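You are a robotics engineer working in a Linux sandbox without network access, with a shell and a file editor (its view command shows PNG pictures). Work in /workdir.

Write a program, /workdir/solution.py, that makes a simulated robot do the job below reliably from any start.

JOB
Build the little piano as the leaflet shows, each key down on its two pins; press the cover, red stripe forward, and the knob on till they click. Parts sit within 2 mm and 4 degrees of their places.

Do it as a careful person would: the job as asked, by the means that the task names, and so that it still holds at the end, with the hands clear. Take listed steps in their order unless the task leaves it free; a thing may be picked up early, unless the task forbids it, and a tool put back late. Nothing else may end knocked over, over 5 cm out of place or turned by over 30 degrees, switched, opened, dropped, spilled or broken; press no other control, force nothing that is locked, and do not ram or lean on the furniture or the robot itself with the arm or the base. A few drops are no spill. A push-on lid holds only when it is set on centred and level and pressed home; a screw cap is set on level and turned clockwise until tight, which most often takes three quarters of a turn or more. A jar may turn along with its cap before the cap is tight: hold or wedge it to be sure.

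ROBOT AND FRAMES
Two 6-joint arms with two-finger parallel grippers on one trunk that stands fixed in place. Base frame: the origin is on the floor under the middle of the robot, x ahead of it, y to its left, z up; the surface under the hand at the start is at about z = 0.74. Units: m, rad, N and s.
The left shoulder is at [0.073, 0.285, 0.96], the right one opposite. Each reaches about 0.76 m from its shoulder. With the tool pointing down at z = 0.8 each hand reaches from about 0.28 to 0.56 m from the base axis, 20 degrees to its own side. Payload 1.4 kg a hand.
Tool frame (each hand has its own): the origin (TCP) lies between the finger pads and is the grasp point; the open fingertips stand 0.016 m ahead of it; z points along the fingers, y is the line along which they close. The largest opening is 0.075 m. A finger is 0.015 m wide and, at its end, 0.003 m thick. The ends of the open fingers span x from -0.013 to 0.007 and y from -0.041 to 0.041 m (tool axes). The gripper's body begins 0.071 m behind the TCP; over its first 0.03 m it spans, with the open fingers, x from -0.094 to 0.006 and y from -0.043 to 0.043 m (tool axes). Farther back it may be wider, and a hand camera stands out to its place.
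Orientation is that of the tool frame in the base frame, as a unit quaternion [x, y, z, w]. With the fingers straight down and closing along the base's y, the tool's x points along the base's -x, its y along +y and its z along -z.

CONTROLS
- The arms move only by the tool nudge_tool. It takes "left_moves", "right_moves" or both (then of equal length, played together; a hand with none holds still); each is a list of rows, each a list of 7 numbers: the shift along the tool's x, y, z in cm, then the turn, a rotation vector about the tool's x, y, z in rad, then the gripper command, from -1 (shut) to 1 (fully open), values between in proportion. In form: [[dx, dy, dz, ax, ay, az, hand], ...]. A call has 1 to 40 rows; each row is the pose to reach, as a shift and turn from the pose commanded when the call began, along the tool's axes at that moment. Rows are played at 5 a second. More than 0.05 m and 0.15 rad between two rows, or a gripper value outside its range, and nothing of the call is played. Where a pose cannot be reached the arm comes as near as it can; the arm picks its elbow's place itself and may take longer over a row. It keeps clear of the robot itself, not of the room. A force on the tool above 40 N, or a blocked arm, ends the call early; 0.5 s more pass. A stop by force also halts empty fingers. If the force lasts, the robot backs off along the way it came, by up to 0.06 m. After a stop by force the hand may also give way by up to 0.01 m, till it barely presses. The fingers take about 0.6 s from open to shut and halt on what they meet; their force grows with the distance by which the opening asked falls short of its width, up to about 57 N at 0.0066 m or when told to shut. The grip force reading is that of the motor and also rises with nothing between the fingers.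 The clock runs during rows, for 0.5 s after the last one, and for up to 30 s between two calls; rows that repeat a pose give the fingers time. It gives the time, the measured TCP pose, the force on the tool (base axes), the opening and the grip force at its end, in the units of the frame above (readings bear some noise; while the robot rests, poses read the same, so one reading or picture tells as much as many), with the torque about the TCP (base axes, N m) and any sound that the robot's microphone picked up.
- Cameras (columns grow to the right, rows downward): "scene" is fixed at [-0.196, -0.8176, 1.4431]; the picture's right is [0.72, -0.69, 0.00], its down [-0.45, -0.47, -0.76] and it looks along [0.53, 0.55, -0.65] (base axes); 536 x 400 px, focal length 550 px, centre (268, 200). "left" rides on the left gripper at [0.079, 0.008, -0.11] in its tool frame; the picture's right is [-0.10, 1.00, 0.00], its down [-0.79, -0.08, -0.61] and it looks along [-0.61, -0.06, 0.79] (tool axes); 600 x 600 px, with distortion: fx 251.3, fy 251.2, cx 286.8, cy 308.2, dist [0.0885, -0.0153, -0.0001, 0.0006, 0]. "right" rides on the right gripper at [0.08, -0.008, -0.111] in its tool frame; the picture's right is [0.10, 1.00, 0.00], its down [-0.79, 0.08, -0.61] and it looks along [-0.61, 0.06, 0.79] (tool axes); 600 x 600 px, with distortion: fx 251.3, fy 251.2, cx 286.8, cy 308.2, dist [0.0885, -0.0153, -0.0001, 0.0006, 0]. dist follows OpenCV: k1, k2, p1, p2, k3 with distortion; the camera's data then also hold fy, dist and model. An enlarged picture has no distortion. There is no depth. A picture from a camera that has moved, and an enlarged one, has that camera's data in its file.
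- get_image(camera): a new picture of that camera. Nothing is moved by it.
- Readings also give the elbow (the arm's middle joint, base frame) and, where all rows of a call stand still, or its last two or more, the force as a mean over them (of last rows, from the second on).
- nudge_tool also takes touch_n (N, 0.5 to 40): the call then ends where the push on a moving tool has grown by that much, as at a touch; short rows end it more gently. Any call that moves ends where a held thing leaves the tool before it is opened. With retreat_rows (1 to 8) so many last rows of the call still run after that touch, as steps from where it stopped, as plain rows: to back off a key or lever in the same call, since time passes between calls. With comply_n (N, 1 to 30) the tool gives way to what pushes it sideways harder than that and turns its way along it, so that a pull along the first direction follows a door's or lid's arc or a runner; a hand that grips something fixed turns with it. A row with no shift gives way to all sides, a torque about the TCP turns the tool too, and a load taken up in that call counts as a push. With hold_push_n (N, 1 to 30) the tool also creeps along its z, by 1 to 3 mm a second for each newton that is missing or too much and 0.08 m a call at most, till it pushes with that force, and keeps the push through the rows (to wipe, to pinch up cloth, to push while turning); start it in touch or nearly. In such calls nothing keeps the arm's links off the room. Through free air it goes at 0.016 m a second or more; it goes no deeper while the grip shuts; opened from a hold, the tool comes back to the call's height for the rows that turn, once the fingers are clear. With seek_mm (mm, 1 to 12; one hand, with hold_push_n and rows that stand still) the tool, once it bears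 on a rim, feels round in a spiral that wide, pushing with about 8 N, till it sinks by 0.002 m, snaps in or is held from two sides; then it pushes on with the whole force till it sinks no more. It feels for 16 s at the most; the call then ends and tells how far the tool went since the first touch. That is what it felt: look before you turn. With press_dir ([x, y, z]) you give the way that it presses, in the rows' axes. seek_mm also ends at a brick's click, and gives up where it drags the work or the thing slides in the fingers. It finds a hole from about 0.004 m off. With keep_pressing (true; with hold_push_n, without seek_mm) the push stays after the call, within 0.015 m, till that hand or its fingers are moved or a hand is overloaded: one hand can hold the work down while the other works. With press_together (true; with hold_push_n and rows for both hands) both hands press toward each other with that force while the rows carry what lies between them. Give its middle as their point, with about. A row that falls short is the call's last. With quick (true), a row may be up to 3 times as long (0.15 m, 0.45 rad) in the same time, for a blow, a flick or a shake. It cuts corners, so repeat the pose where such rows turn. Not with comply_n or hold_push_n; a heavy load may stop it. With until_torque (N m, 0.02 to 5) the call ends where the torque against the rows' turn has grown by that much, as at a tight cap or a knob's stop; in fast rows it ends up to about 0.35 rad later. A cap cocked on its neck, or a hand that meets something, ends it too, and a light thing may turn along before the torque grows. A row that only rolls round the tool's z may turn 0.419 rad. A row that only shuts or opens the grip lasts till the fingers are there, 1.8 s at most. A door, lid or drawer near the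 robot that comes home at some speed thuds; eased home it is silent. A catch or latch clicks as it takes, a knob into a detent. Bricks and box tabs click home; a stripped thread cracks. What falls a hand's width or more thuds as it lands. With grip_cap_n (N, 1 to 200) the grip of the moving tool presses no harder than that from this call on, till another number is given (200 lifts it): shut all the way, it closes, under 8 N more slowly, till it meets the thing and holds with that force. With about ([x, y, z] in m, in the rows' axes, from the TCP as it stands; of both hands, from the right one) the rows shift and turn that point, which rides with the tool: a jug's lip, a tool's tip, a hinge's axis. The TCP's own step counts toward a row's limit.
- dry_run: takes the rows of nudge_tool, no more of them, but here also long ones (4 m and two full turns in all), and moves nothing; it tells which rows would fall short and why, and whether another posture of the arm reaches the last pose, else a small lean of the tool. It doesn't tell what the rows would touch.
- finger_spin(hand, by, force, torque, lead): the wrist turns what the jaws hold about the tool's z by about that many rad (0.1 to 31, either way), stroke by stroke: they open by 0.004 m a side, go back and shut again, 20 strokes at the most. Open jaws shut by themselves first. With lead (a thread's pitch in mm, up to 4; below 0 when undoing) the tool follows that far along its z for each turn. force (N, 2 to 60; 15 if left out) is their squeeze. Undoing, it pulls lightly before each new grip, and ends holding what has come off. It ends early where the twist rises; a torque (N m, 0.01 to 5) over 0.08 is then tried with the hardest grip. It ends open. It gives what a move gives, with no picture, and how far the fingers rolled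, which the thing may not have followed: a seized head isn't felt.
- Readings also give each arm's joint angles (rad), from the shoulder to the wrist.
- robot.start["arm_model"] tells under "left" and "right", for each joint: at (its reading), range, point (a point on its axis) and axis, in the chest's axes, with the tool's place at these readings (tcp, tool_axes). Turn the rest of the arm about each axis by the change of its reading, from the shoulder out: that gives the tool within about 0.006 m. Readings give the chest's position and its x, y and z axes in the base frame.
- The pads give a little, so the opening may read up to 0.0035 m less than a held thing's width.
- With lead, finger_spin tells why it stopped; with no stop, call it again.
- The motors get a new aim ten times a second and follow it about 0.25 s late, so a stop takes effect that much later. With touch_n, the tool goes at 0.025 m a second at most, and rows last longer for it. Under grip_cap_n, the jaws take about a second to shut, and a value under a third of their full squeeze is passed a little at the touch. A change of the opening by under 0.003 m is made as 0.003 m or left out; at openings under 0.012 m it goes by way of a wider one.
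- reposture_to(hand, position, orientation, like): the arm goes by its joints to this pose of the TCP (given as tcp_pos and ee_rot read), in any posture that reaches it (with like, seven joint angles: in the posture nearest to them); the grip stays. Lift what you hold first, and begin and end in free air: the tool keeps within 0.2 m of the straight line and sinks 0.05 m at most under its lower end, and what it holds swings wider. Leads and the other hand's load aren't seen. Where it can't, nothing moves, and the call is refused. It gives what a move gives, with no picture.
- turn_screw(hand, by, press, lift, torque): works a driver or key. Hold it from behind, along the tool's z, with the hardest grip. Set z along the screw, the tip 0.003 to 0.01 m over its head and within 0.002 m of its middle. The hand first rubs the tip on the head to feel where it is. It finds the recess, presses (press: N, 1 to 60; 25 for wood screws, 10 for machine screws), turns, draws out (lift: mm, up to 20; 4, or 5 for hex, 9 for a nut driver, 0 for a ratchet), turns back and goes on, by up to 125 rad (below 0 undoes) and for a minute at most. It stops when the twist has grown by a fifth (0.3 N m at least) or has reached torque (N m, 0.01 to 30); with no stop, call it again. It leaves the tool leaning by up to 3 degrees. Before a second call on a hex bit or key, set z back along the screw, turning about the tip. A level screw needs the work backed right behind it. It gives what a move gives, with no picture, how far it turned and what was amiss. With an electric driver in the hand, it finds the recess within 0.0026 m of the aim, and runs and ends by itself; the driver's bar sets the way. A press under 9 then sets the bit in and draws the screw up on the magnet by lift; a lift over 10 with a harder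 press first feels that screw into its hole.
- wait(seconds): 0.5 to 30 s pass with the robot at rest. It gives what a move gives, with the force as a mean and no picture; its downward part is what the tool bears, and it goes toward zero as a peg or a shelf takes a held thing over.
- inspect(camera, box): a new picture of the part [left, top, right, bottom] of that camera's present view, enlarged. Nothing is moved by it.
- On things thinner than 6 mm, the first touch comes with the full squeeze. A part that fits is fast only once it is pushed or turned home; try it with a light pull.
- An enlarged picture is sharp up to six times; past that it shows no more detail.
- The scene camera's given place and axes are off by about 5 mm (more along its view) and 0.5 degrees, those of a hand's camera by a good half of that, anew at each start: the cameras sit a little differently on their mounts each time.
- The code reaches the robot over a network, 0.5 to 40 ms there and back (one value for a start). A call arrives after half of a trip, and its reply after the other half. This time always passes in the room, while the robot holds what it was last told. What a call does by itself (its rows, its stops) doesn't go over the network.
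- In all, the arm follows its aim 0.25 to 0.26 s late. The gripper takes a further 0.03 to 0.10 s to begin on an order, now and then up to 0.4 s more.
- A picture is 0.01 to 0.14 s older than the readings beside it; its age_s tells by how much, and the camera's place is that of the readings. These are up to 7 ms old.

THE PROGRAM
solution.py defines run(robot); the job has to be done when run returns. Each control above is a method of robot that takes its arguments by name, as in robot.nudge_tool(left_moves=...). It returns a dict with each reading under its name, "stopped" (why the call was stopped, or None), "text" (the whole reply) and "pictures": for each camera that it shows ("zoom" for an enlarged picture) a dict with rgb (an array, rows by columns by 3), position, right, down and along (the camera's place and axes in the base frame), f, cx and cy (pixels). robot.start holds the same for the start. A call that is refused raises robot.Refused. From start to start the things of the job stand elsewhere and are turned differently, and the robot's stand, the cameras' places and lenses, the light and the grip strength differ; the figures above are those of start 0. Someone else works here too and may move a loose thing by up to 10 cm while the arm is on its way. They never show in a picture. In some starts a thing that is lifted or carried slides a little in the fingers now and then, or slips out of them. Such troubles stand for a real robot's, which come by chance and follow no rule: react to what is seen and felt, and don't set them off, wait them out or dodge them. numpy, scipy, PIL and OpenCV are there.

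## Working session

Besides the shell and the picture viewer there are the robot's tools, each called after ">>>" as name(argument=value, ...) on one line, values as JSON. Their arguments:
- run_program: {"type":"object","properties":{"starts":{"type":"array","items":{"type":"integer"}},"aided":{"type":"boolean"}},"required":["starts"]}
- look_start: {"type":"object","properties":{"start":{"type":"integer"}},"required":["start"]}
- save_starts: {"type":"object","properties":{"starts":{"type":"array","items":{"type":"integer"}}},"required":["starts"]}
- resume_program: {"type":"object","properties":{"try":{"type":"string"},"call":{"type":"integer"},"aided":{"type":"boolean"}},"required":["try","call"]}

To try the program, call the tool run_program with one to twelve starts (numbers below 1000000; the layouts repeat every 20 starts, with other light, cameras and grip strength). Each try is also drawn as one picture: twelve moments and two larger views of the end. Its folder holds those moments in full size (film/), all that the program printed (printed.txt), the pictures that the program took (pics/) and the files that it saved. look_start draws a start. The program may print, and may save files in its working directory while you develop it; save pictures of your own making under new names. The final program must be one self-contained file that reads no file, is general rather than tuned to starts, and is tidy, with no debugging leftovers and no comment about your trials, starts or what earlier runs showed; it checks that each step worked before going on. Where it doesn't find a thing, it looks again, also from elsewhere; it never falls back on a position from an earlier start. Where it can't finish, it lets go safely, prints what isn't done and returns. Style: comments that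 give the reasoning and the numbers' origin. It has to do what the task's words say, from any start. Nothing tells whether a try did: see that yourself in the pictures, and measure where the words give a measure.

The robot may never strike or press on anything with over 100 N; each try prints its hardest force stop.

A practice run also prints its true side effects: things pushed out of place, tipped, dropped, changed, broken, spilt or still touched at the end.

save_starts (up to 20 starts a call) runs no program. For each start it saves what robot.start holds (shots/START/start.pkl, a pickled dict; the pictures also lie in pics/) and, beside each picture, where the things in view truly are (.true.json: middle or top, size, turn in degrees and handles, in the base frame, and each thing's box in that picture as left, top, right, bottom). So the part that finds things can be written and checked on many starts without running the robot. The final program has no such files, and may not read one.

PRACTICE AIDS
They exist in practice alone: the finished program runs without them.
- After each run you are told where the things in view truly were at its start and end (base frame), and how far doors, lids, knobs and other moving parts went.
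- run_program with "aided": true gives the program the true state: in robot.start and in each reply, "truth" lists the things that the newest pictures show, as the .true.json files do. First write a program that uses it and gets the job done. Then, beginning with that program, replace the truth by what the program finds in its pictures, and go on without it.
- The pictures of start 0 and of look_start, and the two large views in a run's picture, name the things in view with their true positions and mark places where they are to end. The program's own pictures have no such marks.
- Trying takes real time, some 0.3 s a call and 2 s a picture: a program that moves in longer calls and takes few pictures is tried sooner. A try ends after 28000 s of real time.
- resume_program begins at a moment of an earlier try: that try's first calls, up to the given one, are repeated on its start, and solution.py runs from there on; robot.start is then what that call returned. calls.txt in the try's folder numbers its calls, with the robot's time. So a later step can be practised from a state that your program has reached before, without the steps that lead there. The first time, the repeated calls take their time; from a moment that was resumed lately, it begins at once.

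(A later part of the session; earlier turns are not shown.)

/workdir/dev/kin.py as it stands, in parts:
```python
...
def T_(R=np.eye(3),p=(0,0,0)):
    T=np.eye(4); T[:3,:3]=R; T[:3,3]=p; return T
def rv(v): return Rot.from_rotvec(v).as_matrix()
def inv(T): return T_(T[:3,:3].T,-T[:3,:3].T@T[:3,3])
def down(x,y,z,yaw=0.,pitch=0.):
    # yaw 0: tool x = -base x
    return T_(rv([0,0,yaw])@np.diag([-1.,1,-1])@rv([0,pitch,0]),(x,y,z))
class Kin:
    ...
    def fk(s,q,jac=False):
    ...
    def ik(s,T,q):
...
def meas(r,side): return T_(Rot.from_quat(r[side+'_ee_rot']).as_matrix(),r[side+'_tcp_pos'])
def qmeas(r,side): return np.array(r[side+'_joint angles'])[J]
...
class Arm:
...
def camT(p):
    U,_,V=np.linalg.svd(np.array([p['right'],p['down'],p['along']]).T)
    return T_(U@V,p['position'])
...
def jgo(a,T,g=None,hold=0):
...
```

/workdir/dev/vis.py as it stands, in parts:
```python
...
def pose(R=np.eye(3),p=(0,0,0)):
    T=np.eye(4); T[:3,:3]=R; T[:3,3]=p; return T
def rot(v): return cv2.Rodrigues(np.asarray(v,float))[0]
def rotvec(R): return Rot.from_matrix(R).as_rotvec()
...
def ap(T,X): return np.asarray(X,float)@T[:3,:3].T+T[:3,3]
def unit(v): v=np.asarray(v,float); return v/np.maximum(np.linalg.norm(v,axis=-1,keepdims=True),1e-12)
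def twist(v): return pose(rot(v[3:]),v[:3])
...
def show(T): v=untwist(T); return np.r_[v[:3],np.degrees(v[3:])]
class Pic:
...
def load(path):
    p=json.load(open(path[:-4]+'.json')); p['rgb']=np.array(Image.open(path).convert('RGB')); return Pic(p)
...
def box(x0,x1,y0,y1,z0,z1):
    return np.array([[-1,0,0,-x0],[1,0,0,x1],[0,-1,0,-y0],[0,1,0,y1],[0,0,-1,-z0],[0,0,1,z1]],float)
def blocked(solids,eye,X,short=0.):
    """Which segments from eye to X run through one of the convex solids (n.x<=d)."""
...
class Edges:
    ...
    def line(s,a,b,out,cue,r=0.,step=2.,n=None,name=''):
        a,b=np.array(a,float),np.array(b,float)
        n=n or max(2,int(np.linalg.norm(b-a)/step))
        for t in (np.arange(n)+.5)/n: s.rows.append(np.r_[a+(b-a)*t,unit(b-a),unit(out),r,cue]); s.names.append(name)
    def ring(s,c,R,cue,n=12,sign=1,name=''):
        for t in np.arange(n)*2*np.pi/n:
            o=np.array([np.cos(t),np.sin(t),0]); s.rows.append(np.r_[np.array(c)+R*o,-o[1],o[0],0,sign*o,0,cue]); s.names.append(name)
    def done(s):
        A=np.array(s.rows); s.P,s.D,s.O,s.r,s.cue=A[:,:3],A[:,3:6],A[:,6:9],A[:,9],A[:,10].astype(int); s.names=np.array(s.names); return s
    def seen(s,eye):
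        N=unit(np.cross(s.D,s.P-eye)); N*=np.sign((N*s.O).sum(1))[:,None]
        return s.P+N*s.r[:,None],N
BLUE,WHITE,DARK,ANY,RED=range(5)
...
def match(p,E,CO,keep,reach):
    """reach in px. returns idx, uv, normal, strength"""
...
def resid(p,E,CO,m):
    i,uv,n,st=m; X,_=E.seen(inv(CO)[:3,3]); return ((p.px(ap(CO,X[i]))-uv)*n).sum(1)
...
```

View /workdir/view/a.png

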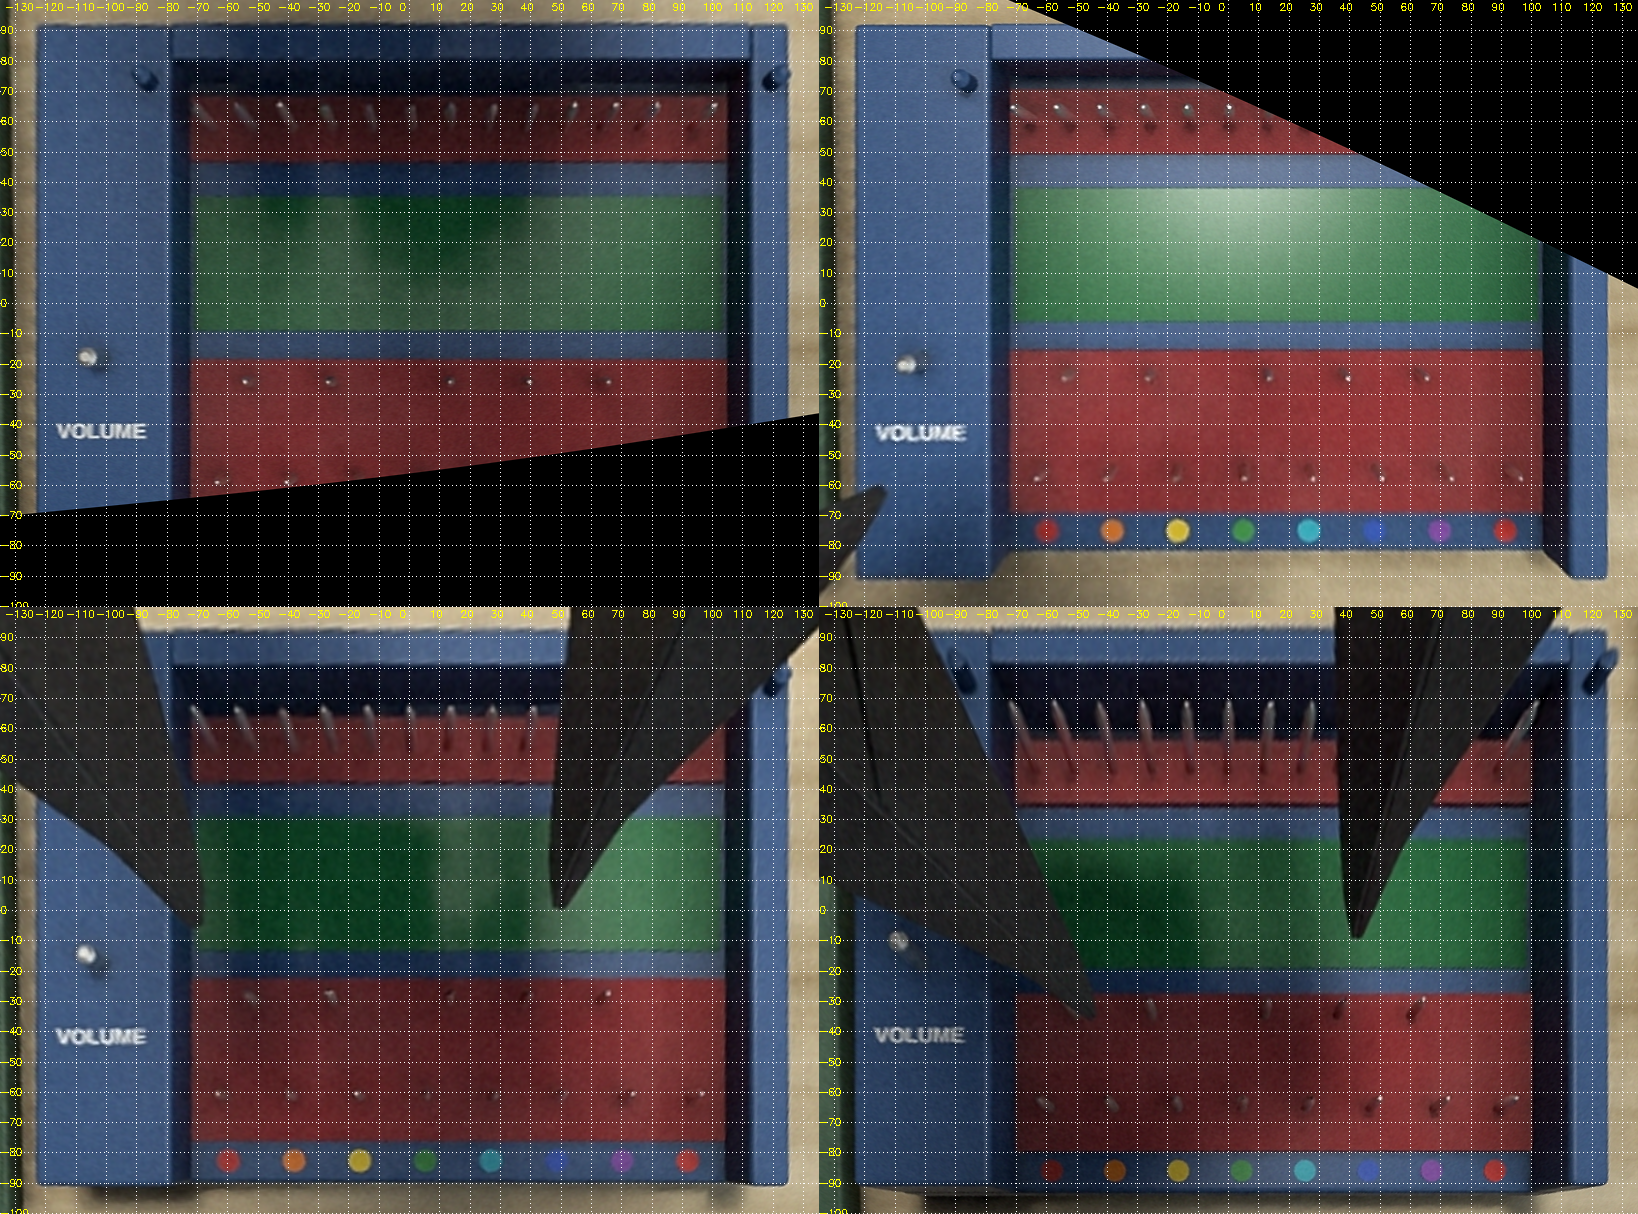

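```bash
cd /workdir; cat > solution.py <<'EOF'
import sys; sys.path.insert(0,'/workdir/dev')
import numpy as np, time, pickle
from kin import *
def proj(p,X):
    v=(np.array(X)-p['position'])@np.array([p['right'],p['down'],p['along']]).T
    return v[...,:2]/v[...,2:]*p['f']+[p['cx'],p['cy']],v[...,2]
def run(robot):
    A={s:Arm(robot,s) for s in ('left','right')}
    bed=[t for t in robot.start['truth'] if t['name']=='key bed'][0]
    c=np.array(bed['centre']); rng=np.random.default_rng(1); log=[]
    for side,s in (('right',1),('left',-1)):
        a=A[side]; o=A['left' if s>0 else 'right']
        jgo(o,down(0.3,0.4*s,0.98))
        TC=inv(a.k.T0)@camT(robot.start['pictures'][side]); n=0
        while n<36:
            T=down(c[0]+rng.uniform(-.08,.2),c[1]+rng.uniform(-.2,.2),rng.uniform(0.835,0.95),rng.uniform(-3,3),rng.uniform(-.3,.5))@T_(rv([rng.uniform(-.3,.3),0,0]))
            q,e=a.k.ik(T,np.array([.6,.8,1.2,1.1,1.57,0]))
            if e>1e-5 or np.any(q<a.k.rng[:,0]+.1) or np.any(q>a.k.rng[:,1]-.1) or q[2]<0.3: continue
            if (T@T_(p=(-0.09,0,-0.07)))[0,3]>c[0]+0.2: continue
            C=T@TC; v=(inv(C)@np.r_[c,1])[:3]; u=v[:2]/v[2]*251+[287,308]
            if not(150<u[0]<450 and 120<u[1]<270): continue
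            if not jgo(a,T): continue
            r=robot.wait(seconds=1.5); a.last=r
            p=robot.get_image(camera=side)['pictures'][side]; ps=[p]
            if n%3==0:
                B=T_(rv([0,0,np.radians(bed['yaw'])]),c)
                for X in ((-.06,.064,0.01),(.07,.064,0.01),(-.08,-.03,0.01)):
                    u,z=proj(p,(B@np.r_[X,1])[:3]); h=max(50,int(0.06*251/z))
                    if np.all(u>30) and np.all(u<570):
                        u=np.clip(u,h,600-h); ps.append(robot.inspect(camera=side,box=[int(u[0]-h),int(u[1]-h),int(u[0]+h),int(u[1]+h)])['pictures']['zoom'])
            log.append(dict(side=side,cmd=a.cmd.copy(),r={k:v for k,v in r.items() if k!='text'},ps=ps)); n+=1
    pickle.dump((dict(robot.start),log),open('log.pkl','wb'))
EOF
```

```text
(no output)
```

>>> run_program(starts=[14,1], aided=true)

```text
start 14: the program ran to its end; ended at 498 s after 291 calls; force stops 0; side effects: none; picture: runs/009_start14/film.png
truly, at the start (base frame, m): key bed middle [0.31, 0.018, 0.765], turned -169.0 degrees; c note key middle [0.27, 0.288, 0.752], turned -1.0 degrees; sharp key middle [0.362, -0.198, 0.758], turned -88.0 degrees; d note key middle [0.478, 0.288, 0.752], turned 1.0 degrees; sharp key middle [0.362, -0.244, 0.758], turned -91.0 degrees; e note key middle [0.218, 0.288, 0.752], turned 1.0 degrees; f note key middle [0.374, 0.288, 0.752], turned 2.0 degrees; sharp key middle [0.363, -0.29, 0.758], turned -90.0 degrees; g note key middle [0.322, 0.288, 0.752], turned 0.0 degrees; sharp key middle [0.362, -0.336, 0.758], turned -92.0 degrees; a note key middle [0.426, 0.288, 0.752], turned -1.0 degrees; sharp key middle [0.338, -0.383, 0.758], turned 83.0 degrees; b note key middle [0.215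, -0.27, 0.752], turned 179.0 degrees; top c note key middle [0.267, -0.27, 0.752], turned -179.0 degrees; key cover middle [0.475, -0.29, 0.754], turned -90.0 degrees; volume knob middle [0.348, 0.413, 0.753], turned -90.0 degrees
truly, at the end (base frame, m): key bed middle [0.31, 0.018, 0.765], turned -169.0 degrees; c note key middle [0.27, 0.288, 0.752], turned -1.0 degrees; sharp key middle [0.362, -0.198, 0.758], turned -88.0 degrees; d note key middle [0.478, 0.288, 0.752], turned 1.0 degrees; sharp key middle [0.362, -0.244, 0.758], turned -91.0 degrees; e note key middle [0.218, 0.288, 0.752], turned 1.0 degrees; f note key middle [0.374, 0.288, 0.752], turned 2.0 degrees; sharp key middle [0.363, -0.29, 0.758], turned -90.0 degrees; g note key middle [0.322, 0.288, 0.752], turned 0.0 degrees; sharp key middle [0.362, -0.336, 0.758], turned -92.0 degrees; a note key middle [0.426, 0.288, 0.752], turned -1.0 degrees; sharp key middle [0.338, -0.383, 0.758], turned 83.0 degrees; b note key middle [0.215, -0.27, 0.752], turned 179.0 degrees; top c note key middle [0.267, -0.27, 0.752], turned -179.0 degrees; key cover middle [0.475, -0.29, 0.754], turned -90.0 degrees; volume knob middle [0.348, 0.413, 0.753], turned -90.0 degrees
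unreachable [1.05017181 0.69645738 1.0721687  1.41271773 1.39521893 4.54698572] 1.6136661451504608e-11
unreachable [1.07341956 0.29304337 2.01317199 0.60414783 1.73898774 5.28806638] 1.312895174521156e-10
unreachable [ 0.58973695  0.48233882  1.82031524  0.69367566  1.18048363 -4.7762965 ] 1.2250972458716092e-10
unreachable [0.83691877 0.67899803 1.4684623  0.91415418 1.51445605 5.08464738] 7.881584890290227e-08
unreachable [1.20339834 0.85922457 1.17826385 1.33866441 1.90532139 5.18998614] 7.888458646021501e-08
unreachable [ 0.04001422  0.02850195  2.13283711  1.17163843  1.1064446  -4.90385529] 2.0654228110252125e-08
unreachable [1.17183352 0.62025833 1.45857795 1.38878785 1.84581595 5.36923308] 1.0424235086237132e-10
unreachable [1.21811761 0.2061062  2.05180307 0.77253341 1.82753875 5.25921451] 8.250927939924527e-08
unreachable [1.23219876 0.57902461 1.37686305 1.19646265 1.72156713 5.47945794] 1.0691757063030494e-09
unreachable [1.14833957 0.03085648 2.03227668 0.97094683 1.88141679 4.63531539] 9.59551882395715e-13
unreachable [ 0.62381373 -0.18116767  2.59026454  0.51765062  1.30830134  4.54812927] 6.641914795935122e-11

start 1: the program ran to its end; ended at 495 s after 287 calls; force stops 0; side effects: none; picture: runs/009_start1/film.png
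truly, at the start (base frame, m): key bed middle [0.304, -0.035, 0.765], turned 81.0 degrees; c note key middle [0.27, 0.238, 0.752], turned -1.0 degrees; sharp key middle [0.363, -0.248, 0.758], turned -88.0 degrees; d note key middle [0.478, 0.238, 0.752], turned 1.0 degrees; sharp key middle [0.363, -0.294, 0.758], turned -91.0 degrees; e note key middle [0.218, 0.238, 0.752], turned 1.0 degrees; f note key middle [0.374, 0.238, 0.752], turned 2.0 degrees; sharp key middle [0.363, -0.34, 0.758], turned -90.0 degrees; g note key middle [0.323, 0.248, 0.752], turned -3.0 degrees; sharp key middle [0.363, -0.386, 0.758], turned -92.0 degrees; a note key middle [0.426, 0.238, 0.752], turned -1.0 degrees; sharp key middle [0.294, -0.426, 0.758], turned 91.0 degrees; b note key middle [0.215, -0.32, 0.752], turned 179.0 degrees; top c note key middle [0.267, -0.32, 0.752], turned -179.0 degrees; key cover middle [0.475, -0.34, 0.754], turned -90.0 degrees; volume knob middle [0.348, 0.363, 0.753], turned -90.0 degrees
truly, at the end (base frame, m): key bed middle [0.304, -0.035, 0.765], turned 81.0 degrees; c note key middle [0.27, 0.238, 0.752], turned -1.0 degrees; sharp key middle [0.363, -0.248, 0.758], turned -88.0 degrees; d note key middle [0.478, 0.238, 0.752], turned 1.0 degrees; sharp key middle [0.363, -0.294, 0.758], turned -91.0 degrees; e note key middle [0.218, 0.238, 0.752], turned 1.0 degrees; f note key middle [0.374, 0.238, 0.752], turned 2.0 degrees; sharp key middle [0.363, -0.34, 0.758], turned -90.0 degrees; sharp key middle [0.363, -0.386, 0.758], turned -92.0 degrees; a note key middle [0.426, 0.238, 0.752], turned -1.0 degrees; sharp key middle [0.294, -0.426, 0.758], turned 91.0 degrees; b note key middle [0.215, -0.32, 0.752], turned 179.0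 degrees; top c note key middle [0.267, -0.32, 0.752], turned -179.0 degrees; key cover middle [0.475, -0.34, 0.754], turned -90.0 degrees; leaflet middle [0.635, -0.005, 0.873], turned -89.0 degrees; beige key tray middle [0.348, -0.34, 0.746], turned -90.0 degrees
unreachable [0.99555432 0.48150261 1.41280385 1.29657719 1.39772186 4.49189255] 3.041250584701061e-11
unreachable [1.04628733 0.49237398 1.66151708 1.17100959 1.71827112 5.38005595] 1.6570150205702782e-08
unreachable [0.92299554 0.8306736  1.204153   1.02216302 1.52150909 5.16996114] 9.540750023351308e-09
unreachable [ 2.53412766e-01  4.23899319e-03  2.15335776e+00  1.06534091e+00
  1.07740809e+00 -4.66617520e+00] 3.001199289087708e-11
unreachable [ 0.57414515  0.51575835  1.56806704  1.17049049  1.17884345 -5.15033718] 3.910943205308429e-08
unreachable [ 0.76367942  0.26002259  1.80866272  1.03376933  1.64819842 -4.46962241] 1.3398737674918948e-10
unreachable [ 0.83018145 -0.0627328   2.49493796  0.44573785  1.35727463  4.75384875] 1.6937906632819022e-10
```

```bash
ls -la /workdir/runs/*/log.pkl; df -h /workdir | tail -1
```

```text
-rw-r--r-- 1 agent agent 155404748 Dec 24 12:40 /workdir/runs/009_start1/log.pkl
-rw-r--r-- 1 agent agent 155404841 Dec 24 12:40 /workdir/runs/009_start14/log.pkl
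/dev/vda        252G  2.0G   80G   3% /
```

```bash
cd /workdir/dev; cat > bedba3.py <<'EOF'
from vis import *
import pickle,sys
from scipy.optimize import least_squares
np.set_printoptions(precision=2,suppress=True,linewidth=160)
PAR=dict(x0=-123,x1=-78,x2=112,x3=125,y0=-91,y1=92,yb=81,H=35,F=15,fz=16.3,f0=-76,f1=-18,r0=52,r1=75.5,gx0=-77,gx1=111,g0=-8,g1=40,gz=15.3,dy=-83,dr=4,rr=1.,z0=2,ix1=-78,ix2=112)
def bed(q):
    o=type('o',(),q); E=Edges(); r=o.rr
    X0,X1=17-94,17+94
    for y,s in ((o.f0,1),(o.f1,-1),(o.r0,1),(o.r1,-1)): E.line((X0+2,y,o.fz),(X1-2,y,o.fz),(0,s,0),BLUE,n=40,name='felt%d'%round(y))
    for y,s in ((o.g0,1),(o.g1,-1)): E.line((X0+4,y,o.gz),(X1-4,y,o.gz),(0,s,0),BLUE,n=40,name='green')
    for x,s in ((o.gx0,1),(o.gx1,-1)): E.line((x,-5,o.gz),(x,35,o.gz),(s,0,0),BLUE,n=10,name='greenx')
    for k in range(8): E.ring((17+(k-3.5)*23.5,o.dy,o.F),o.dr,ANY,n=10,name='dot')
    for z,u,t in ((o.H-r,.9,'t'),(o.z0+r,-.9,'b')):
        E.line((o.x0+r,-88,z),(o.x0+r,88,z),(-1,0,u),BLUE,r,n=40,name='L'+t)
        E.line((o.x3-r,-88,z),(o.x3-r,88,z),(1,0,u),BLUE,r,n=40,name='R'+t)
        E.line((-121,o.y1-r,z),(121,o.y1-r,z),(0,1,u),BLUE,r,n=50,name='B'+t)
        E.line((-121,o.y0+r,z),(-81,o.y0+r,z),(0,-1,u),BLUE,r,n=10,name='FL'+t)
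        E.line((114,o.y0+r,z),(122,o.y0+r,z),(0,-1,u),BLUE,r,n=3,name='FR'+t)
        E.line((-75,o.y0+r,o.F-r if u>0 else z),(109,o.y0+r,o.F-r if u>0 else z),(0,-1,u),BLUE,r,n=40,name='F'+t)
    for x,s in ((o.x1,1),(o.x2,-1)):
        for a,b,n in ((-74,-20,12),(52,70,4)): E.line((x,a,o.fz),(x,b,o.fz),(s,0,0),BLUE,n=n,name='foot')
    E.line((o.ix1-r,-88,o.H-r),(o.ix1-r,78,o.H-r),(1,0,.9),BLUE,r,n=30,name='inL')
    E.line((o.ix2+r,-88,o.H-r),(o.ix2+r,78,o.H-r),(-1,0,.9),BLUE,r,n=30,name='inR')
    E.line((-75,o.yb+r,o.H-r),(109,o.yb+r,o.H-r),(0,-1,.9),BLUE,r,n=30,name='inB')
    E.done(); e=0.3
    S=[box(o.x0+e,o.ix1-e,o.y0+e,o.y1-e,o.z0+e,o.H-e),box(o.ix2+e,o.x3-e,o.y0+e,o.y1-e,o.z0+e,o.H-e),box(-80,114,o.yb+e,o.y1-e,o.z0+e,o.H-e),box(o.x0+e,o.x3-e,o.y0+e,o.y1-e,o.z0+e,o.F-e)]
    return E,S
def keepers(E,S,CO,p=None):
    eye=inv(CO)[:3,3]; X,N=E.seen(eye)
    k=~blocked(S,eye,X+N,short=3)&~blocked(S,eye,X-N,short=6)
    inner=np.char.startswith(E.names,'in'); sil=(E.r>0)&~inner
    k&=~sil|~blocked(S,eye,X+N*1.0+unit(X-eye)*200)
    Y=X+(X-eye)*((16-X[:,2])/(X-eye)[:,2])[:,None]
    k&=~inner|((Y[:,0]>-75)&(Y[:,0]<109)&(((Y[:,1]>-74)&(Y[:,1]<-20))|((Y[:,1]>-6)&(Y[:,1]<38))|((Y[:,1]>54)&(Y[:,1]<74))))
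    c=ap(CO,X); u=c[:,:2]/c[:,2:]*251+[287,308]
    k&=~((u[:,1]>262)&(np.abs(u[:,0]-290)<(u[:,1]-262)*1.1+85)&~((np.abs(u[:,0]-285)<45)&(u[:,1]<380)))
    return k
def fit(ps,E,S,CO,reaches):
    for reach in reaches:
        keep=keepers(E,S,CO); ms=[match(p,E,CO,keep,reach*(1 if p.dist is not None else 2)) for p in ps]
        for it in range(4):
            f=lambda v: np.concatenate([resid(p,E,CO@twist(v),m) for p,m in zip(ps,ms)])
            r=f(np.zeros(6)); h=np.array([.01]*3+[1e-4]*3); Jm=np.array([(f(d)-r)/x for d,x in zip(np.diag(h),h)]).T
            w=1/(1+(r/max(0.3,reach/(2+2*it)))**2)
            CO=CO@twist(-np.linalg.solve(Jm.T@(Jm*w[:,None])+np.diag([1e-2]*3+[1e3]*3)*reach,Jm.T@(w*r)))
    return CO,ms,r
def loadlog(d):
    start,log=pickle.load(open(f'/workdir/runs/{d}/log.pkl','rb'))
    b=[t for t in start['truth'] if t['name']=='key bed'][0]
    return start,log,pose(rot([0,0,np.radians(b['yaw'])]),np.array(b['centre'])*1000-(0,0,25))
if __name__=='__main__':
    q=dict(PAR); E,S=bed(q); G=[];COs=[]; ALL={}
    for d in ('009_start14','009_start1'):
        start,log,B=loadlog(d); corr={}; ALL[d]=[]
        for l in log:
            p=Pic(l['ps'][0]); best=None
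            for C0 in [np.eye(4)]+[c for c in corr.get(l['side'],[])[-1:]]+[twist(np.r_[np.random.randn(3)*6,0,0,0]) for _ in range(4)]:
                CO,ms,r=fit([p],E,S,inv(p.T)@B@C0,[16,12,8,5,3,2]); sc=(np.abs(r)<0.5).sum()
                if best is None or sc>best[0]: best=sc,CO,len(r),keepers(E,S,CO).sum()
                if sc>0.75*len(r): break
            sc,CO,n,nk=best; ALL[d].append((CO,sc/n))
            if sc>0.6*n: corr.setdefault(l['side'],[]).append(inv(B)@p.T@CO)
            else: print('poor',d,sc,n)
            if len(l['ps'])>1 and sc>0.6*n: G.append([Pic(x) for x in l['ps']]); COs.append(CO)
        del log
    free=[k for k in q if k not in ('F','dy')]
    for reach in (6,4,3,3,2):
        E,S=bed(q); M=[[match(p,E,CO,keepers(E,S,CO),reach) for p in ps] for ps,CO in zip(G,COs)]
        Es=[bed({**q,k:q[k]+0.01})[0] for k in free]; h=np.array([.01]*3+[1e-4]*3)
        A=np.eye(len(free))*1.;b=np.zeros(len(free)); back=[]; RR=[];NN=[]
        for ps,CO,ms in zip(G,COs,M):
            f=lambda E,C: np.concatenate([resid(p,E,C,m) for p,m in zip(ps,ms)])
            r=f(E,CO); Jp=np.array([(f(E,CO@twist(d))-r)/x for d,x in zip(np.diag(h),h)]).T; Jq=np.array([(f(e,CO)-r)/0.01 for e in Es]).T
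            w=1/(1+(r/(reach/4))**2); H=np.linalg.inv(Jp.T@(Jp*w[:,None])); K=Jq.T@(Jp*w[:,None])
            A+=Jq.T@(Jq*w[:,None])-K@H@K.T; b+=Jq.T@(w*r)-K@H@Jp.T@(w*r); back.append((H@Jp.T@(w*r),H@K.T)); RR.append(r); NN+=[E.names[m[0]] for m in ms]
        dq=-np.linalg.solve(A,b); q.update({k:q[k]+x for k,x in zip(free,dq)}); COs=[CO@twist(-u-V@dq) for CO,(u,V) in zip(COs,back)]
        RR=np.concatenate(RR);NN=np.concatenate(NN); print(reach,len(RR),np.median(np.abs(RR)))
    print({k:round(float(x),2) for k,x in q.items()})
    print({n:(int((NN==n).sum()),round(float(np.median(RR[NN==n])),2),round(float(np.median(np.abs(RR[NN==n]))),2)) for n in sorted(set(NN.tolist()))})
    pickle.dump((q,ALL,[[dict(f=p.f,c=p.c,dist=p.dist,rgb=p.rgb) for p in ps] for ps in G],COs),open('bedba3.pkl','wb'))
EOF
time python3 bedba3.py
```

```text
poor 009_start14 137 280
6 29426 0.2928247454316265
4 29547 0.19490088664454427
3 29538 0.17986112181772604
3 29529 0.17173701050815388
2 29366 0.16742820423886756
{'x0': -122.8, 'x1': -78.05, 'x2': 112.02, 'x3': 124.81, 'y0': -90.81, 'y1': 92.01, 'yb': 79.64, 'H': 35.98, 'F': 15.0, 'fz': 16.33, 'f0': -76.06, 'f1': -17.88, 'r0': 51.81, 'r1': 74.94, 'gx0': -76.86, 'gx1': 110.91, 'g0': -8.04, 'g1': 39.88, 'gz': 15.46, 'dy': -83.0, 'dr': 3.99, 'rr': 1.99, 'z0': 1.19, 'ix1': -78.27, 'ix2': 112.29}
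{'Bb': (196, -0.01, 0.17), 'Bt': (2435, -0.03, 0.15), 'FLb': (8, -0.07, 0.26), 'FLt': (419, -0.03, 0.11), 'FRb': (3, 0.65, 0.65), 'FRt': (55, 0.1, 0.13), 'Fb': (42, 2.11, 2.11), 'Ft': (1476, -0.02, 0.13), 'Lb': (38, -0.25, 0.25), 'Lt': (1688, -0.0, 0.12), 'Rb': (30, -0.18, 0.18), 'Rt': (894, 0.02, 0.15), 'dot': (2967, 0.11, 0.23), 'felt-18': (2565, 0.02, 0.13), 'felt-76': (1744, 0.03, 0.17), 'felt52': (3143, 0.05, 0.23), 'felt75': (2890, -0.02, 0.16), 'foot': (1206, 0.03, 0.23), 'green': (6186, -0.01, 0.16), 'greenx': (1138, 0.09, 0.24), 'inB': (132, -0.01, 0.12), 'inL': (87, 0.09, 0.26), 'inR': (24, -0.02, 0.08)}
real	0m21.940s
user	0m20.905s
sys	0m1.023s
```

```bash
cd /workdir/dev; cat > kincal.py <<'EOF'
from bedba3 import *
import kin
q,ALL,_,_=pickle.load(open('bedba3.pkl','rb'))
D={}
for d in ALL:
    start,log,B=loadlog(d); B=B@pose(p=(-1,-0.6,-1))
    for side in ('right','left'):
        k=kin.Kin(start,side); rows=[]
        for l,(CO,sc) in zip(log,ALL[d]):
            if l['side']!=side or sc<0.6: continue
            p=Pic(l['ps'][0]); qq=kin.qmeas(l['r'],side); T,Jm=k.fk(qq,True); qc,_=k.ik(l['cmd'],qq)
            Tm=kin.meas(l['r'],side); Tm[:3,3]*=1000; Jm[:3]*=1000
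            rows.append(dict(q=qq,qc=qc,J=Jm,Tm=Tm,rep=p.T,true=B@inv(CO),F=l['r'][side+'_mean force'],fk=T))
        D[d,side]=rows
pickle.dump(D,open('kincal.pkl','wb'))
EOF
python3 kincal.py; cat > kincal2.py <<'EOF'
from vis import *
import pickle
np.set_printoptions(precision=2,suppress=True,linewidth=180)
D=pickle.load(open('kincal.pkl','rb'))
def hat(v): return np.array([[0,-v[2],v[1]],[v[2],0,-v[0]],[-v[1],v[0],0]])
for key,rows in D.items():
    print(key)
    TC=inv(rows[0]['Tm'])@rows[0]['rep']
    print(' fk-meas',np.std([r['fk'][:3,3]*1000-r['Tm'][:3,3] for r in rows],0),'mount std',np.std([show(inv(TC)@inv(r['Tm'])@r['rep']) for r in rows],0))
    e=[]
    for r in rows:
        Tt=r['true']@inv(TC); Tr=r['rep']@inv(TC); e.append(np.r_[Tt[:3,3]-Tr[:3,3],rotvec(Tt[:3,:3]@Tr[:3,:3].T)])
    e=np.array(e); W=np.array([1,1,1,200,200,200.])
    print(' err mean',e.mean(0)*[1,1,1,57.3,57.3,57.3],'std',e.std(0)*[1,1,1,57.3,57.3,57.3])
    def design(r,terms):
        J=r['J'];R=r['Tm'][:3,:3];p=r['Tm'][:3,3];q=r['q'];Z=np.zeros((3,3));I=np.eye(3)
        cols={'off':J,'mount':np.block([[R,Z],[Z,R]]),'base':np.block([[I,-hat(p-(330,0,760))],[Z,I]]),
              'back':J*np.tanh((r['qc']-q)/0.003),'gain':J*q,'sin':np.hstack([J*np.sin(q),J*np.cos(q)]),
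              'grav':np.array([J[:,1]*np.sin(q[1]),J[:,1]*np.cos(q[1]+q[2]-1.8),J[:,2]*np.cos(q[1]+q[2]-1.8),J[:,3]*np.cos(q[1]+q[2]+q[3]-1.57),J[:,4]*np.cos(q[4])]).T}
        return np.hstack([cols[t] for t in terms])
    for terms in (['base'],['mount'],['off'],['base','mount'],['base','mount','off'],['base','mount','off','back'],['base','mount','off','grav'],['base','mount','off','gain'],['base','mount','off','sin'],['base','mount','off','back','grav','sin']):
        A=np.vstack([design(r,terms)*W[:,None] for r in rows]); b=(e*W).ravel()
        sc=np.linalg.norm(A,axis=0); x=np.linalg.solve(A.T@A+np.diag(sc**2*1e-4),A.T@b); res=(b-A@x).reshape(-1,6)/W
        print('  ',terms,res.std(0)*[1,1,1,57.3,57.3,57.3])
        if terms[-1] in('off','back') and len(terms)>2: print('      ',x[:3],x[3:6]*57.3,x[6:9],x[9:12]*57.3,x[12:]*57.3)
EOF
python3 kincal2.py
```

```text
('009_start14', 'right')
 fk-meas [0.28 0.28 0.25] mount std [1.3  0.59 0.56 0.05 0.04 0.05]
 err mean [ 3.21  1.61 -4.31 -0.33 -0.56  3.37] std [2.48 3.21 1.04 0.6  0.57 0.18]
   ['base'] [3.64 4.81 1.15 0.6  0.57 0.18]
   ['mount'] [2.34 1.52 0.96 0.3  0.32 0.17]
   ['off'] [1.78 2.03 1.14 0.28 0.28 0.2 ]
   ['base', 'mount'] [1.5  0.92 0.73 0.27 0.25 0.18]
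   ['base', 'mount', 'off'] [1.5  0.85 0.7  0.24 0.26 0.18]
       [ 3.05  4.1  -5.36] [-0.11 -0.71  0.55] [-2.46 -2.5  -4.23] [ 0.04 -0.18 -1.74] [-0.15  0.54 -0.14  0.28 -0.11 -1.36]
   ['base', 'mount', 'off', 'back'] [1.39 0.66 0.52 0.2  0.25 0.07]
       [ 2.65  3.34 -4.75] [-0.07 -0.82  0.54] [-2.68 -2.58 -3.85] [ 0.04 -0.16 -1.72] [-0.16  0.86 -0.58  0.5  -0.15 -1.38 -0.17 -0.05 -0.05 -0.12 -0.08 -0.04]
   ['base', 'mount', 'off', 'grav'] [1.5  0.73 0.62 0.16 0.23 0.18]
   ['base', 'mount', 'off', 'gain'] [1.47 0.8  0.65 0.19 0.24 0.12]
   ['base', 'mount', 'off', 'sin'] [1.46 0.74 0.63 0.18 0.25 0.12]
   ['base', 'mount', 'off', 'back', 'grav', 'sin'] [1.37 0.55 0.44 0.14 0.23 0.07]
('009_start14', 'left')
 fk-meas [0.25 0.29 0.27] mount std [0.95 1.06 0.71 0.05 0.06 0.04]
 err mean [-0.88  1.09 -3.05  3.2  -2.13 -2.95] std [7.44 3.61 3.13 0.92 0.89 0.48]
   ['base'] [7.19 4.61 5.46 0.92 0.89 0.48]
   ['mount'] [7.44 3.   2.95 1.33 0.84 0.47]
   ['off'] [7.71 2.8  1.7  0.84 0.44 0.19]
   ['base', 'mount'] [7.2  3.46 5.05 1.   0.64 0.46]
   ['base', 'mount', 'off'] [6.98 3.04 1.94 0.84 0.42 0.19]
       [-6.21 -0.   -4.79] [ 0.4  -0.2  -0.95] [-1.89 -0.14 -1.45] [-0.05  0.18  1.16] [ 0.8   1.02 -1.9   1.41  3.44 -0.09]
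   ['base', 'mount', 'off', 'back'] [6.81 3.09 1.79 0.82 0.43 0.15]
       [-7.65  0.53 -2.52] [ 0.5   0.01 -0.92] [-1.95 -0.19 -1.32] [-0.06  0.24  1.13] [ 0.77  1.08 -1.49  0.68  3.52 -0.19 -0.05 -0.35 -0.29 -0.04  0.04 -0.02]
   ['base', 'mount', 'off', 'grav'] [6.87 2.86 1.58 0.77 0.48 0.19]
   ['base', 'mount', 'off', 'gain'] [6.81 2.86 1.45 0.76 0.46 0.28]
   ['base', 'mount', 'off', 'sin'] [6.22 2.52 1.42 0.75 0.44 0.48]
   ['base', 'mount', 'off', 'back', 'grav', 'sin'] [5.91 2.59 1.38 0.75 0.44 0.44]
('009_start1', 'right')
 fk-meas [0.24 0.24 0.23] mount std [0.84 0.74 0.5  0.06 0.05 0.05]
 err mean [-7.13  2.84 -5.33  2.   -4.97 -1.91] std [ 4.6  11.03  3.3   1.86  0.66  0.34]
   ['base'] [ 6.3  11.32  5.88  1.86  0.66  0.34]
   ['mount'] [4.91 8.51 4.28 1.83 1.53 0.61]
   ['off'] [ 4.63 11.41  5.6   0.42  0.47  0.2 ]
   ['base', 'mount'] [3.98 8.48 6.26 1.11 0.82 0.33]
   ['base', 'mount', 'off'] [4.34 8.81 3.19 0.4  0.39 0.2 ]
       [-14.87 -12.62   2.03] [-0.18 -0.94  0.91] [ 6.41  4.62 17.6 ] [ 0.13 -0.45  2.57] [ 0.55 -0.56 -2.09 -1.97  0.86  0.91]
   ['base', 'mount', 'off', 'back'] [4.14 8.63 3.05 0.53 0.4  0.16]
       [-14.43 -12.67   3.63] [-0.15 -1.    0.98] [ 6.73  4.41 15.82] [ 0.16 -0.29  2.47] [ 0.58 -0.42 -1.54 -2.72  0.89  1.17 -0.21  0.09  0.06  0.29 -0.23 -0.18]
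   ['base', 'mount', 'off', 'grav'] [4.43 8.35 2.26 0.47 0.46 0.19]
   ['base', 'mount', 'off', 'gain'] [4.21 8.39 2.3  0.41 0.44 0.36]
   ['base', 'mount', 'off', 'sin'] [4.   8.29 2.36 0.47 0.44 0.36]
   ['base', 'mount', 'off', 'back', 'grav', 'sin'] [3.96 7.9  2.1  0.5  0.46 0.3 ]
('009_start1', 'left')
 fk-meas [0.25 0.26 0.3 ] mount std [0.58 0.89 0.58 0.06 0.07 0.05]
 err mean [ 1.69  3.14 -1.54  1.48 -0.56  2.62] std [2.62 1.75 1.34 0.6  0.62 0.32]
   ['base'] [3.47 2.54 1.85 0.6  0.62 0.32]
   ['mount'] [1.55 1.2  1.16 0.3  0.35 0.27]
   ['off'] [2.25 1.97 0.99 0.21 0.26 0.2 ]
   ['base', 'mount'] [1.18 1.04 1.73 0.24 0.25 0.27]
   ['base', 'mount', 'off'] [1.11 0.98 0.58 0.2  0.22 0.21]
       [-0.11  1.26 -2.88] [ 0.48 -0.39 -0.06] [-2.   -1.18 -3.53] [-0.02  0.01 -1.36] [-0.17  0.21 -0.02  0.13  1.05  1.22]
   ['base', 'mount', 'off', 'back'] [0.85 0.8  0.46 0.18 0.2  0.16]
       [-0.86  1.71 -3.42] [ 0.53 -0.38 -0.22] [-2.13 -1.18 -4.03] [ 0.01  0.03 -1.34] [-0.15  0.3  -0.19  0.12  1.07  1.34 -0.16 -0.07 -0.07 -0.06 -0.1  -0.1 ]
   ['base', 'mount', 'off', 'grav'] [1.01 0.79 0.5  0.16 0.15 0.21]
   ['base', 'mount', 'off', 'gain'] [1.03 0.76 0.51 0.18 0.15 0.19]
   ['base', 'mount', 'off', 'sin'] [1.   0.77 0.53 0.16 0.15 0.19]
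   ['base', 'mount', 'off', 'back', 'grav', 'sin'] [0.78 0.58 0.45 0.12 0.13 0.15]
```

```bash
cd /workdir/dev; cat > kincal3.py <<'EOF'
from vis import *
import pickle
np.set_printoptions(precision=2,suppress=True,linewidth=200)
D=pickle.load(open('kincal.pkl','rb'))
for key in list(D)[1:3]:
    rows=D[key]; print(key)
    TC=inv(rows[0]['Tm'])@rows[0]['rep']
    for r in rows[:24]:
        Tt=r['true']@inv(TC); Tr=r['rep']@inv(TC)
        print(r['q'],Tr[:3,3].round(),Tt[:3,3]-Tr[:3,3],np.degrees(rotvec(Tt[:3,:3]@Tr[:3,:3].T)),show(inv(TC)@inv(r['Tm'])@r['rep'])[:3])
EOF
python3 kincal3.py
```

```text
('009_start14', 'left')
[0.15 0.09 2.03 1.22 1.22 1.45] [281. 166. 937.] [-2.46  2.32 -5.65] [ 2.91 -0.86 -3.34] [ 0.  0. -0.]
[ 0.99  0.45  1.61  0.95  1.58 -0.7 ] [288.  -1. 892.] [-13.17  -2.46   0.03] [ 3.68 -3.04 -2.35] [-2.81  1.45  0.27]
[ 0.93  0.14  2.07  0.79  1.41 -1.9 ] [271.  39. 883.] [ 8.1  -1.39 -1.25] [ 3.24 -3.28 -2.54] [-0.99  2.41  0.92]
[0.79 0.85 1.04 1.32 1.5  1.2 ] [327. -49. 877.] [ 3.91  3.74 -5.48] [ 3.38 -2.12 -3.17] [-1.17 -0.56 -0.81]
[ 1.06  0.5   1.68  1.16  1.6  -1.03] [245.  47. 873.] [12.69 -1.17  0.1 ] [ 2.37 -2.7  -3.42] [-2.05  2.13  0.7 ]
[ 0.72  0.16  1.83  0.95  1.52 -1.19] [334.  97. 936.] [6.54 1.01 0.9 ] [ 4.01 -2.46 -2.36] [-2.29  2.19  0.5 ]
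[ 0.95  0.69  1.36  1.21  1.45 -0.82] [286.   0. 868.] [-10.87  -3.35  -1.5 ] [ 2.89 -3.05 -3.3 ] [-2.06  2.07  0.97]
[0.46 0.12 1.99 1.08 1.22 1.85] [281.  82. 932.] [-0.77  1.39 -6.48] [ 3.11 -1.36 -3.3 ] [ 0.07  0.21 -0.23]
[0.97 0.94 0.95 1.2  1.59 0.65] [301. -94. 853.] [-7.04 11.6   4.3 ] [-1.41 -4.46 -2.48] [-1.95 -0.46 -0.96]
[0.65 0.74 1.36 1.21 1.37 1.91] [347. -13. 856.] [-0.17  0.8  -6.56] [ 3.1  -1.73 -3.77] [-0.02  0.13 -0.46]
[0.57 0.38 2.   0.82 1.37 1.28] [277.  71. 845.] [ 0.16  4.01 -5.8 ] [ 3.43 -1.46 -3.3 ] [-1.11 -0.25 -0.66]
[0.82 0.75 1.18 1.19 1.68 0.16] [346.   4. 883.] [ 7.08  4.28 -0.7 ] [ 3.78 -2.05 -2.62] [-2.84  0.61 -0.59]
[0.67 0.31 1.82 0.94 1.38 0.95] [277.  42. 900.] [ 1.31  3.43 -5.64] [ 4.16 -1.95 -3.01] [-1.25 -0.59 -0.82]
[ 1.12  0.58  1.42  1.36  1.7  -0.86] [250.  21. 913.] [-10.71  -6.59   2.03] [ 2.37 -2.69 -3.4 ] [-1.97  2.51  0.81]
[0.83 0.39 1.54 1.37 1.8  1.61] [279.  49. 932.] [ 2.9   0.72 -1.37] [ 3.14 -1.27 -3.55] [-0.88 -0.36 -1.1 ]
[ 0.84  0.39  1.53  1.28  1.33 -1.34] [291.  43. 933.] [ 9.83  1.22 -1.92] [ 2.97 -2.85 -3.1 ] [-2.15  1.65  1.1 ]
[ 1.12  0.39  1.98  0.66  1.69 -1.57] [269.   4. 839.] [-4.55 -4.04  1.94] [ 3.18 -3.1  -2.4 ] [-1.18  2.58  0.73]
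[ 0.83  0.53  1.36  1.06  1.42 -1.63] [376. -24. 931.] [-16.52  -6.03  -1.11] [ 3.67 -3.03 -2.41] [-1.83  2.11  0.76]
[0.78 0.85 0.89 1.29 1.49 0.68] [360. -54. 911.] [ 2.28  3.97 -4.87] [ 3.64 -2.1  -2.88] [-1.95 -0.18 -0.95]
[0.45 0.48 1.65 1.2  1.21 0.98] [305.  78. 907.] [-0.68  3.37 -6.68] [ 2.97 -1.65 -3.76] [-0.99 -0.2  -0.28]
[0.62 0.17 1.93 1.01 1.63 1.66] [299.  88. 907.] [ 1.51  3.79 -3.39] [ 3.5  -0.79 -2.76] [-0.27  0.18 -0.79]
[0.21 0.4  1.81 0.95 1.15 1.19] [365. 126. 897.] [-3.2   1.33 -7.19] [ 3.48 -0.76 -3.04] [-0.04 -0.22 -0.64]
[ 0.36 -0.09  2.4   0.61  1.31  1.61] [279. 125. 884.] [-0.69  2.7  -7.25] [ 3.96 -1.14 -2.04] [-0.12 -0.01 -0.71]
[0.81 0.61 1.33 1.01 1.62 1.61] [357. -63. 904.] [ 1.82  3.11 -5.7 ] [ 3.96 -1.91 -2.18] [-0.72 -0.13 -1.18]
('009_start1', 'right')
[0.43 0.24 1.82 1.32 1.45 1.7 ] [ 286. -128.  925.] [-0.01  3.13 -6.84] [ 0.48 -5.67 -1.32] [-0.  0.  0.]
[ 1.06  0.82  1.11  1.42  1.58 -0.27] [251.  17. 883.] [-12.07  -5.37  -9.16] [ 4.32 -4.2  -1.92] [ 0.44 -2.02 -1.16]
[ 1.01  0.14  2.22  0.56  1.71 -1.05] [272. -79. 858.] [-11.99  -6.71   2.54] [ 4.41 -3.82 -2.03] [ 1.67 -1.26 -1.24]
[0.56 0.95 1.17 1.34 1.21 0.56] [330. -35. 839.] [ -7.1   11.42 -13.61] [ 0.4  -5.86 -1.11] [-0.66 -0.89 -0.27]
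[0.85 0.89 1.18 1.12 1.56 1.17] [316.  62. 824.] [-6.6  16.82 -5.95] [ 2.61 -4.84 -1.93] [-0.63 -1.07 -0.43]
[0.35 0.27 1.97 1.14 1.34 0.99] [ 263. -147.  895.] [-2.29 10.39 -9.03] [-0.79 -6.   -1.51] [-0.76 -0.14 -0.34]
[ 0.85  0.51  1.7   0.97  1.33 -0.45] [262. -38. 855.] [-5.35 14.74 -7.03] [ 2.31 -4.74 -2.17] [ 0.72 -1.46 -1.65]
[ 0.88  0.5   1.58  1.32  1.47 -1.43] [284. -72. 889.] [-8.09 -6.55 -7.74] [ 2.77 -5.55 -1.89] [ 1.45 -1.47 -0.77]
[ 0.95  0.46  1.74  1.22  1.53 -1.3 ] [261. -83. 871.] [-8.74 -6.19 -8.14] [ 3.07 -5.26 -1.75] [ 1.41 -1.27 -0.42]
[0.79 0.58 1.39 1.22 1.57 0.78] [297. -15. 902.] [-10.16  -6.39  -4.57] [ 2.79 -4.66 -1.71] [-0.79 -1.26 -0.84]
[ 1.16  0.89  1.    1.37  1.64 -1.29] [284.  74. 871.] [-12.03 -13.15  -4.59] [ 5.13 -3.2  -2.25] [ 1.48 -0.89 -0.37]
[ 0.75  0.57  1.57  1.12  1.31 -0.  ] [270. -45. 873.] [-6.36 14.66 -9.08] [ 1.45 -5.12 -1.65] [-0.08 -1.71 -1.27]
[0.89 0.43 1.7  1.04 1.66 0.09] [267. -61. 881.] [-9.82 -5.68 -4.31] [ 2.84 -4.45 -2.31] [-0.03 -2.08 -1.16]
[0.78 0.41 1.69 1.25 1.84 1.25] [278. -90. 892.] [-9.18 -3.83 -9.09] [ 2.7  -6.5  -1.44] [-0.65 -0.9  -0.42]
[0.74 0.39 1.79 0.87 1.35 0.07] [277. -47. 875.] [-5.69 15.49 -4.68] [ 1.81 -4.91 -2.19] [-0.27 -1.51 -1.39]
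[ 0.65  0.74  1.17  1.16  1.53 -0.59] [410. -57. 886.] [-8.8  -9.63 -3.22] [ 1.95 -5.13 -1.98] [ 0.42 -1.52 -1.31]
[0.38 0.31 1.79 1.11 1.33 1.44] [ 326. -105.  914.] [-1.73 10.87 -5.06] [-0.28 -5.2  -1.63] [-0.47  0.26 -0.2 ]
[0.27 0.5  1.55 1.17 1.39 0.02] [ 366. -182.  897.] [-1.26  7.65 -7.24] [-0.65 -5.49 -1.8 ] [-0.65 -1.37 -1.32]
[0.46 0.7  1.11 1.27 1.41 1.3 ] [427. -43. 931.] [-2.27 11.2  -3.45] [ 0.54 -5.19 -2.24] [-0.79 -0.08 -0.31]
[0.95 0.1  1.91 0.92 1.8  1.29] [251. -26. 930.] [-7.4  20.6   1.04] [ 3.63 -4.63 -2.39] [-0.95 -1.11 -1.23]
[0.58 0.22 1.72 1.32 1.67 1.4 ] [ 290. -118.  944.] [-1.85 15.33 -5.18] [ 1.33 -6.13 -1.68] [-0.68 -0.6  -0.07]
[0.36 0.18 1.93 1.   1.29 1.45] [ 317. -108.  923.] [-2.07 10.53 -2.93] [-0.24 -5.19 -1.81] [-0.35  0.09 -0.22]
[ 1.08 -0.03  2.03  1.01  1.74 -0.66] [ 227. -101.  940.] [-15.74 -21.02  -0.07] [ 4.82 -3.59 -2.36] [ 1.34 -1.69 -1.27]
[ 1.22  0.48  1.56  1.26  1.86 -0.34] [223. -34. 918.] [-18.89 -18.08 -10.02] [ 5.07 -4.61 -1.9 ] [ 1.34 -1.6  -1.1 ]
```

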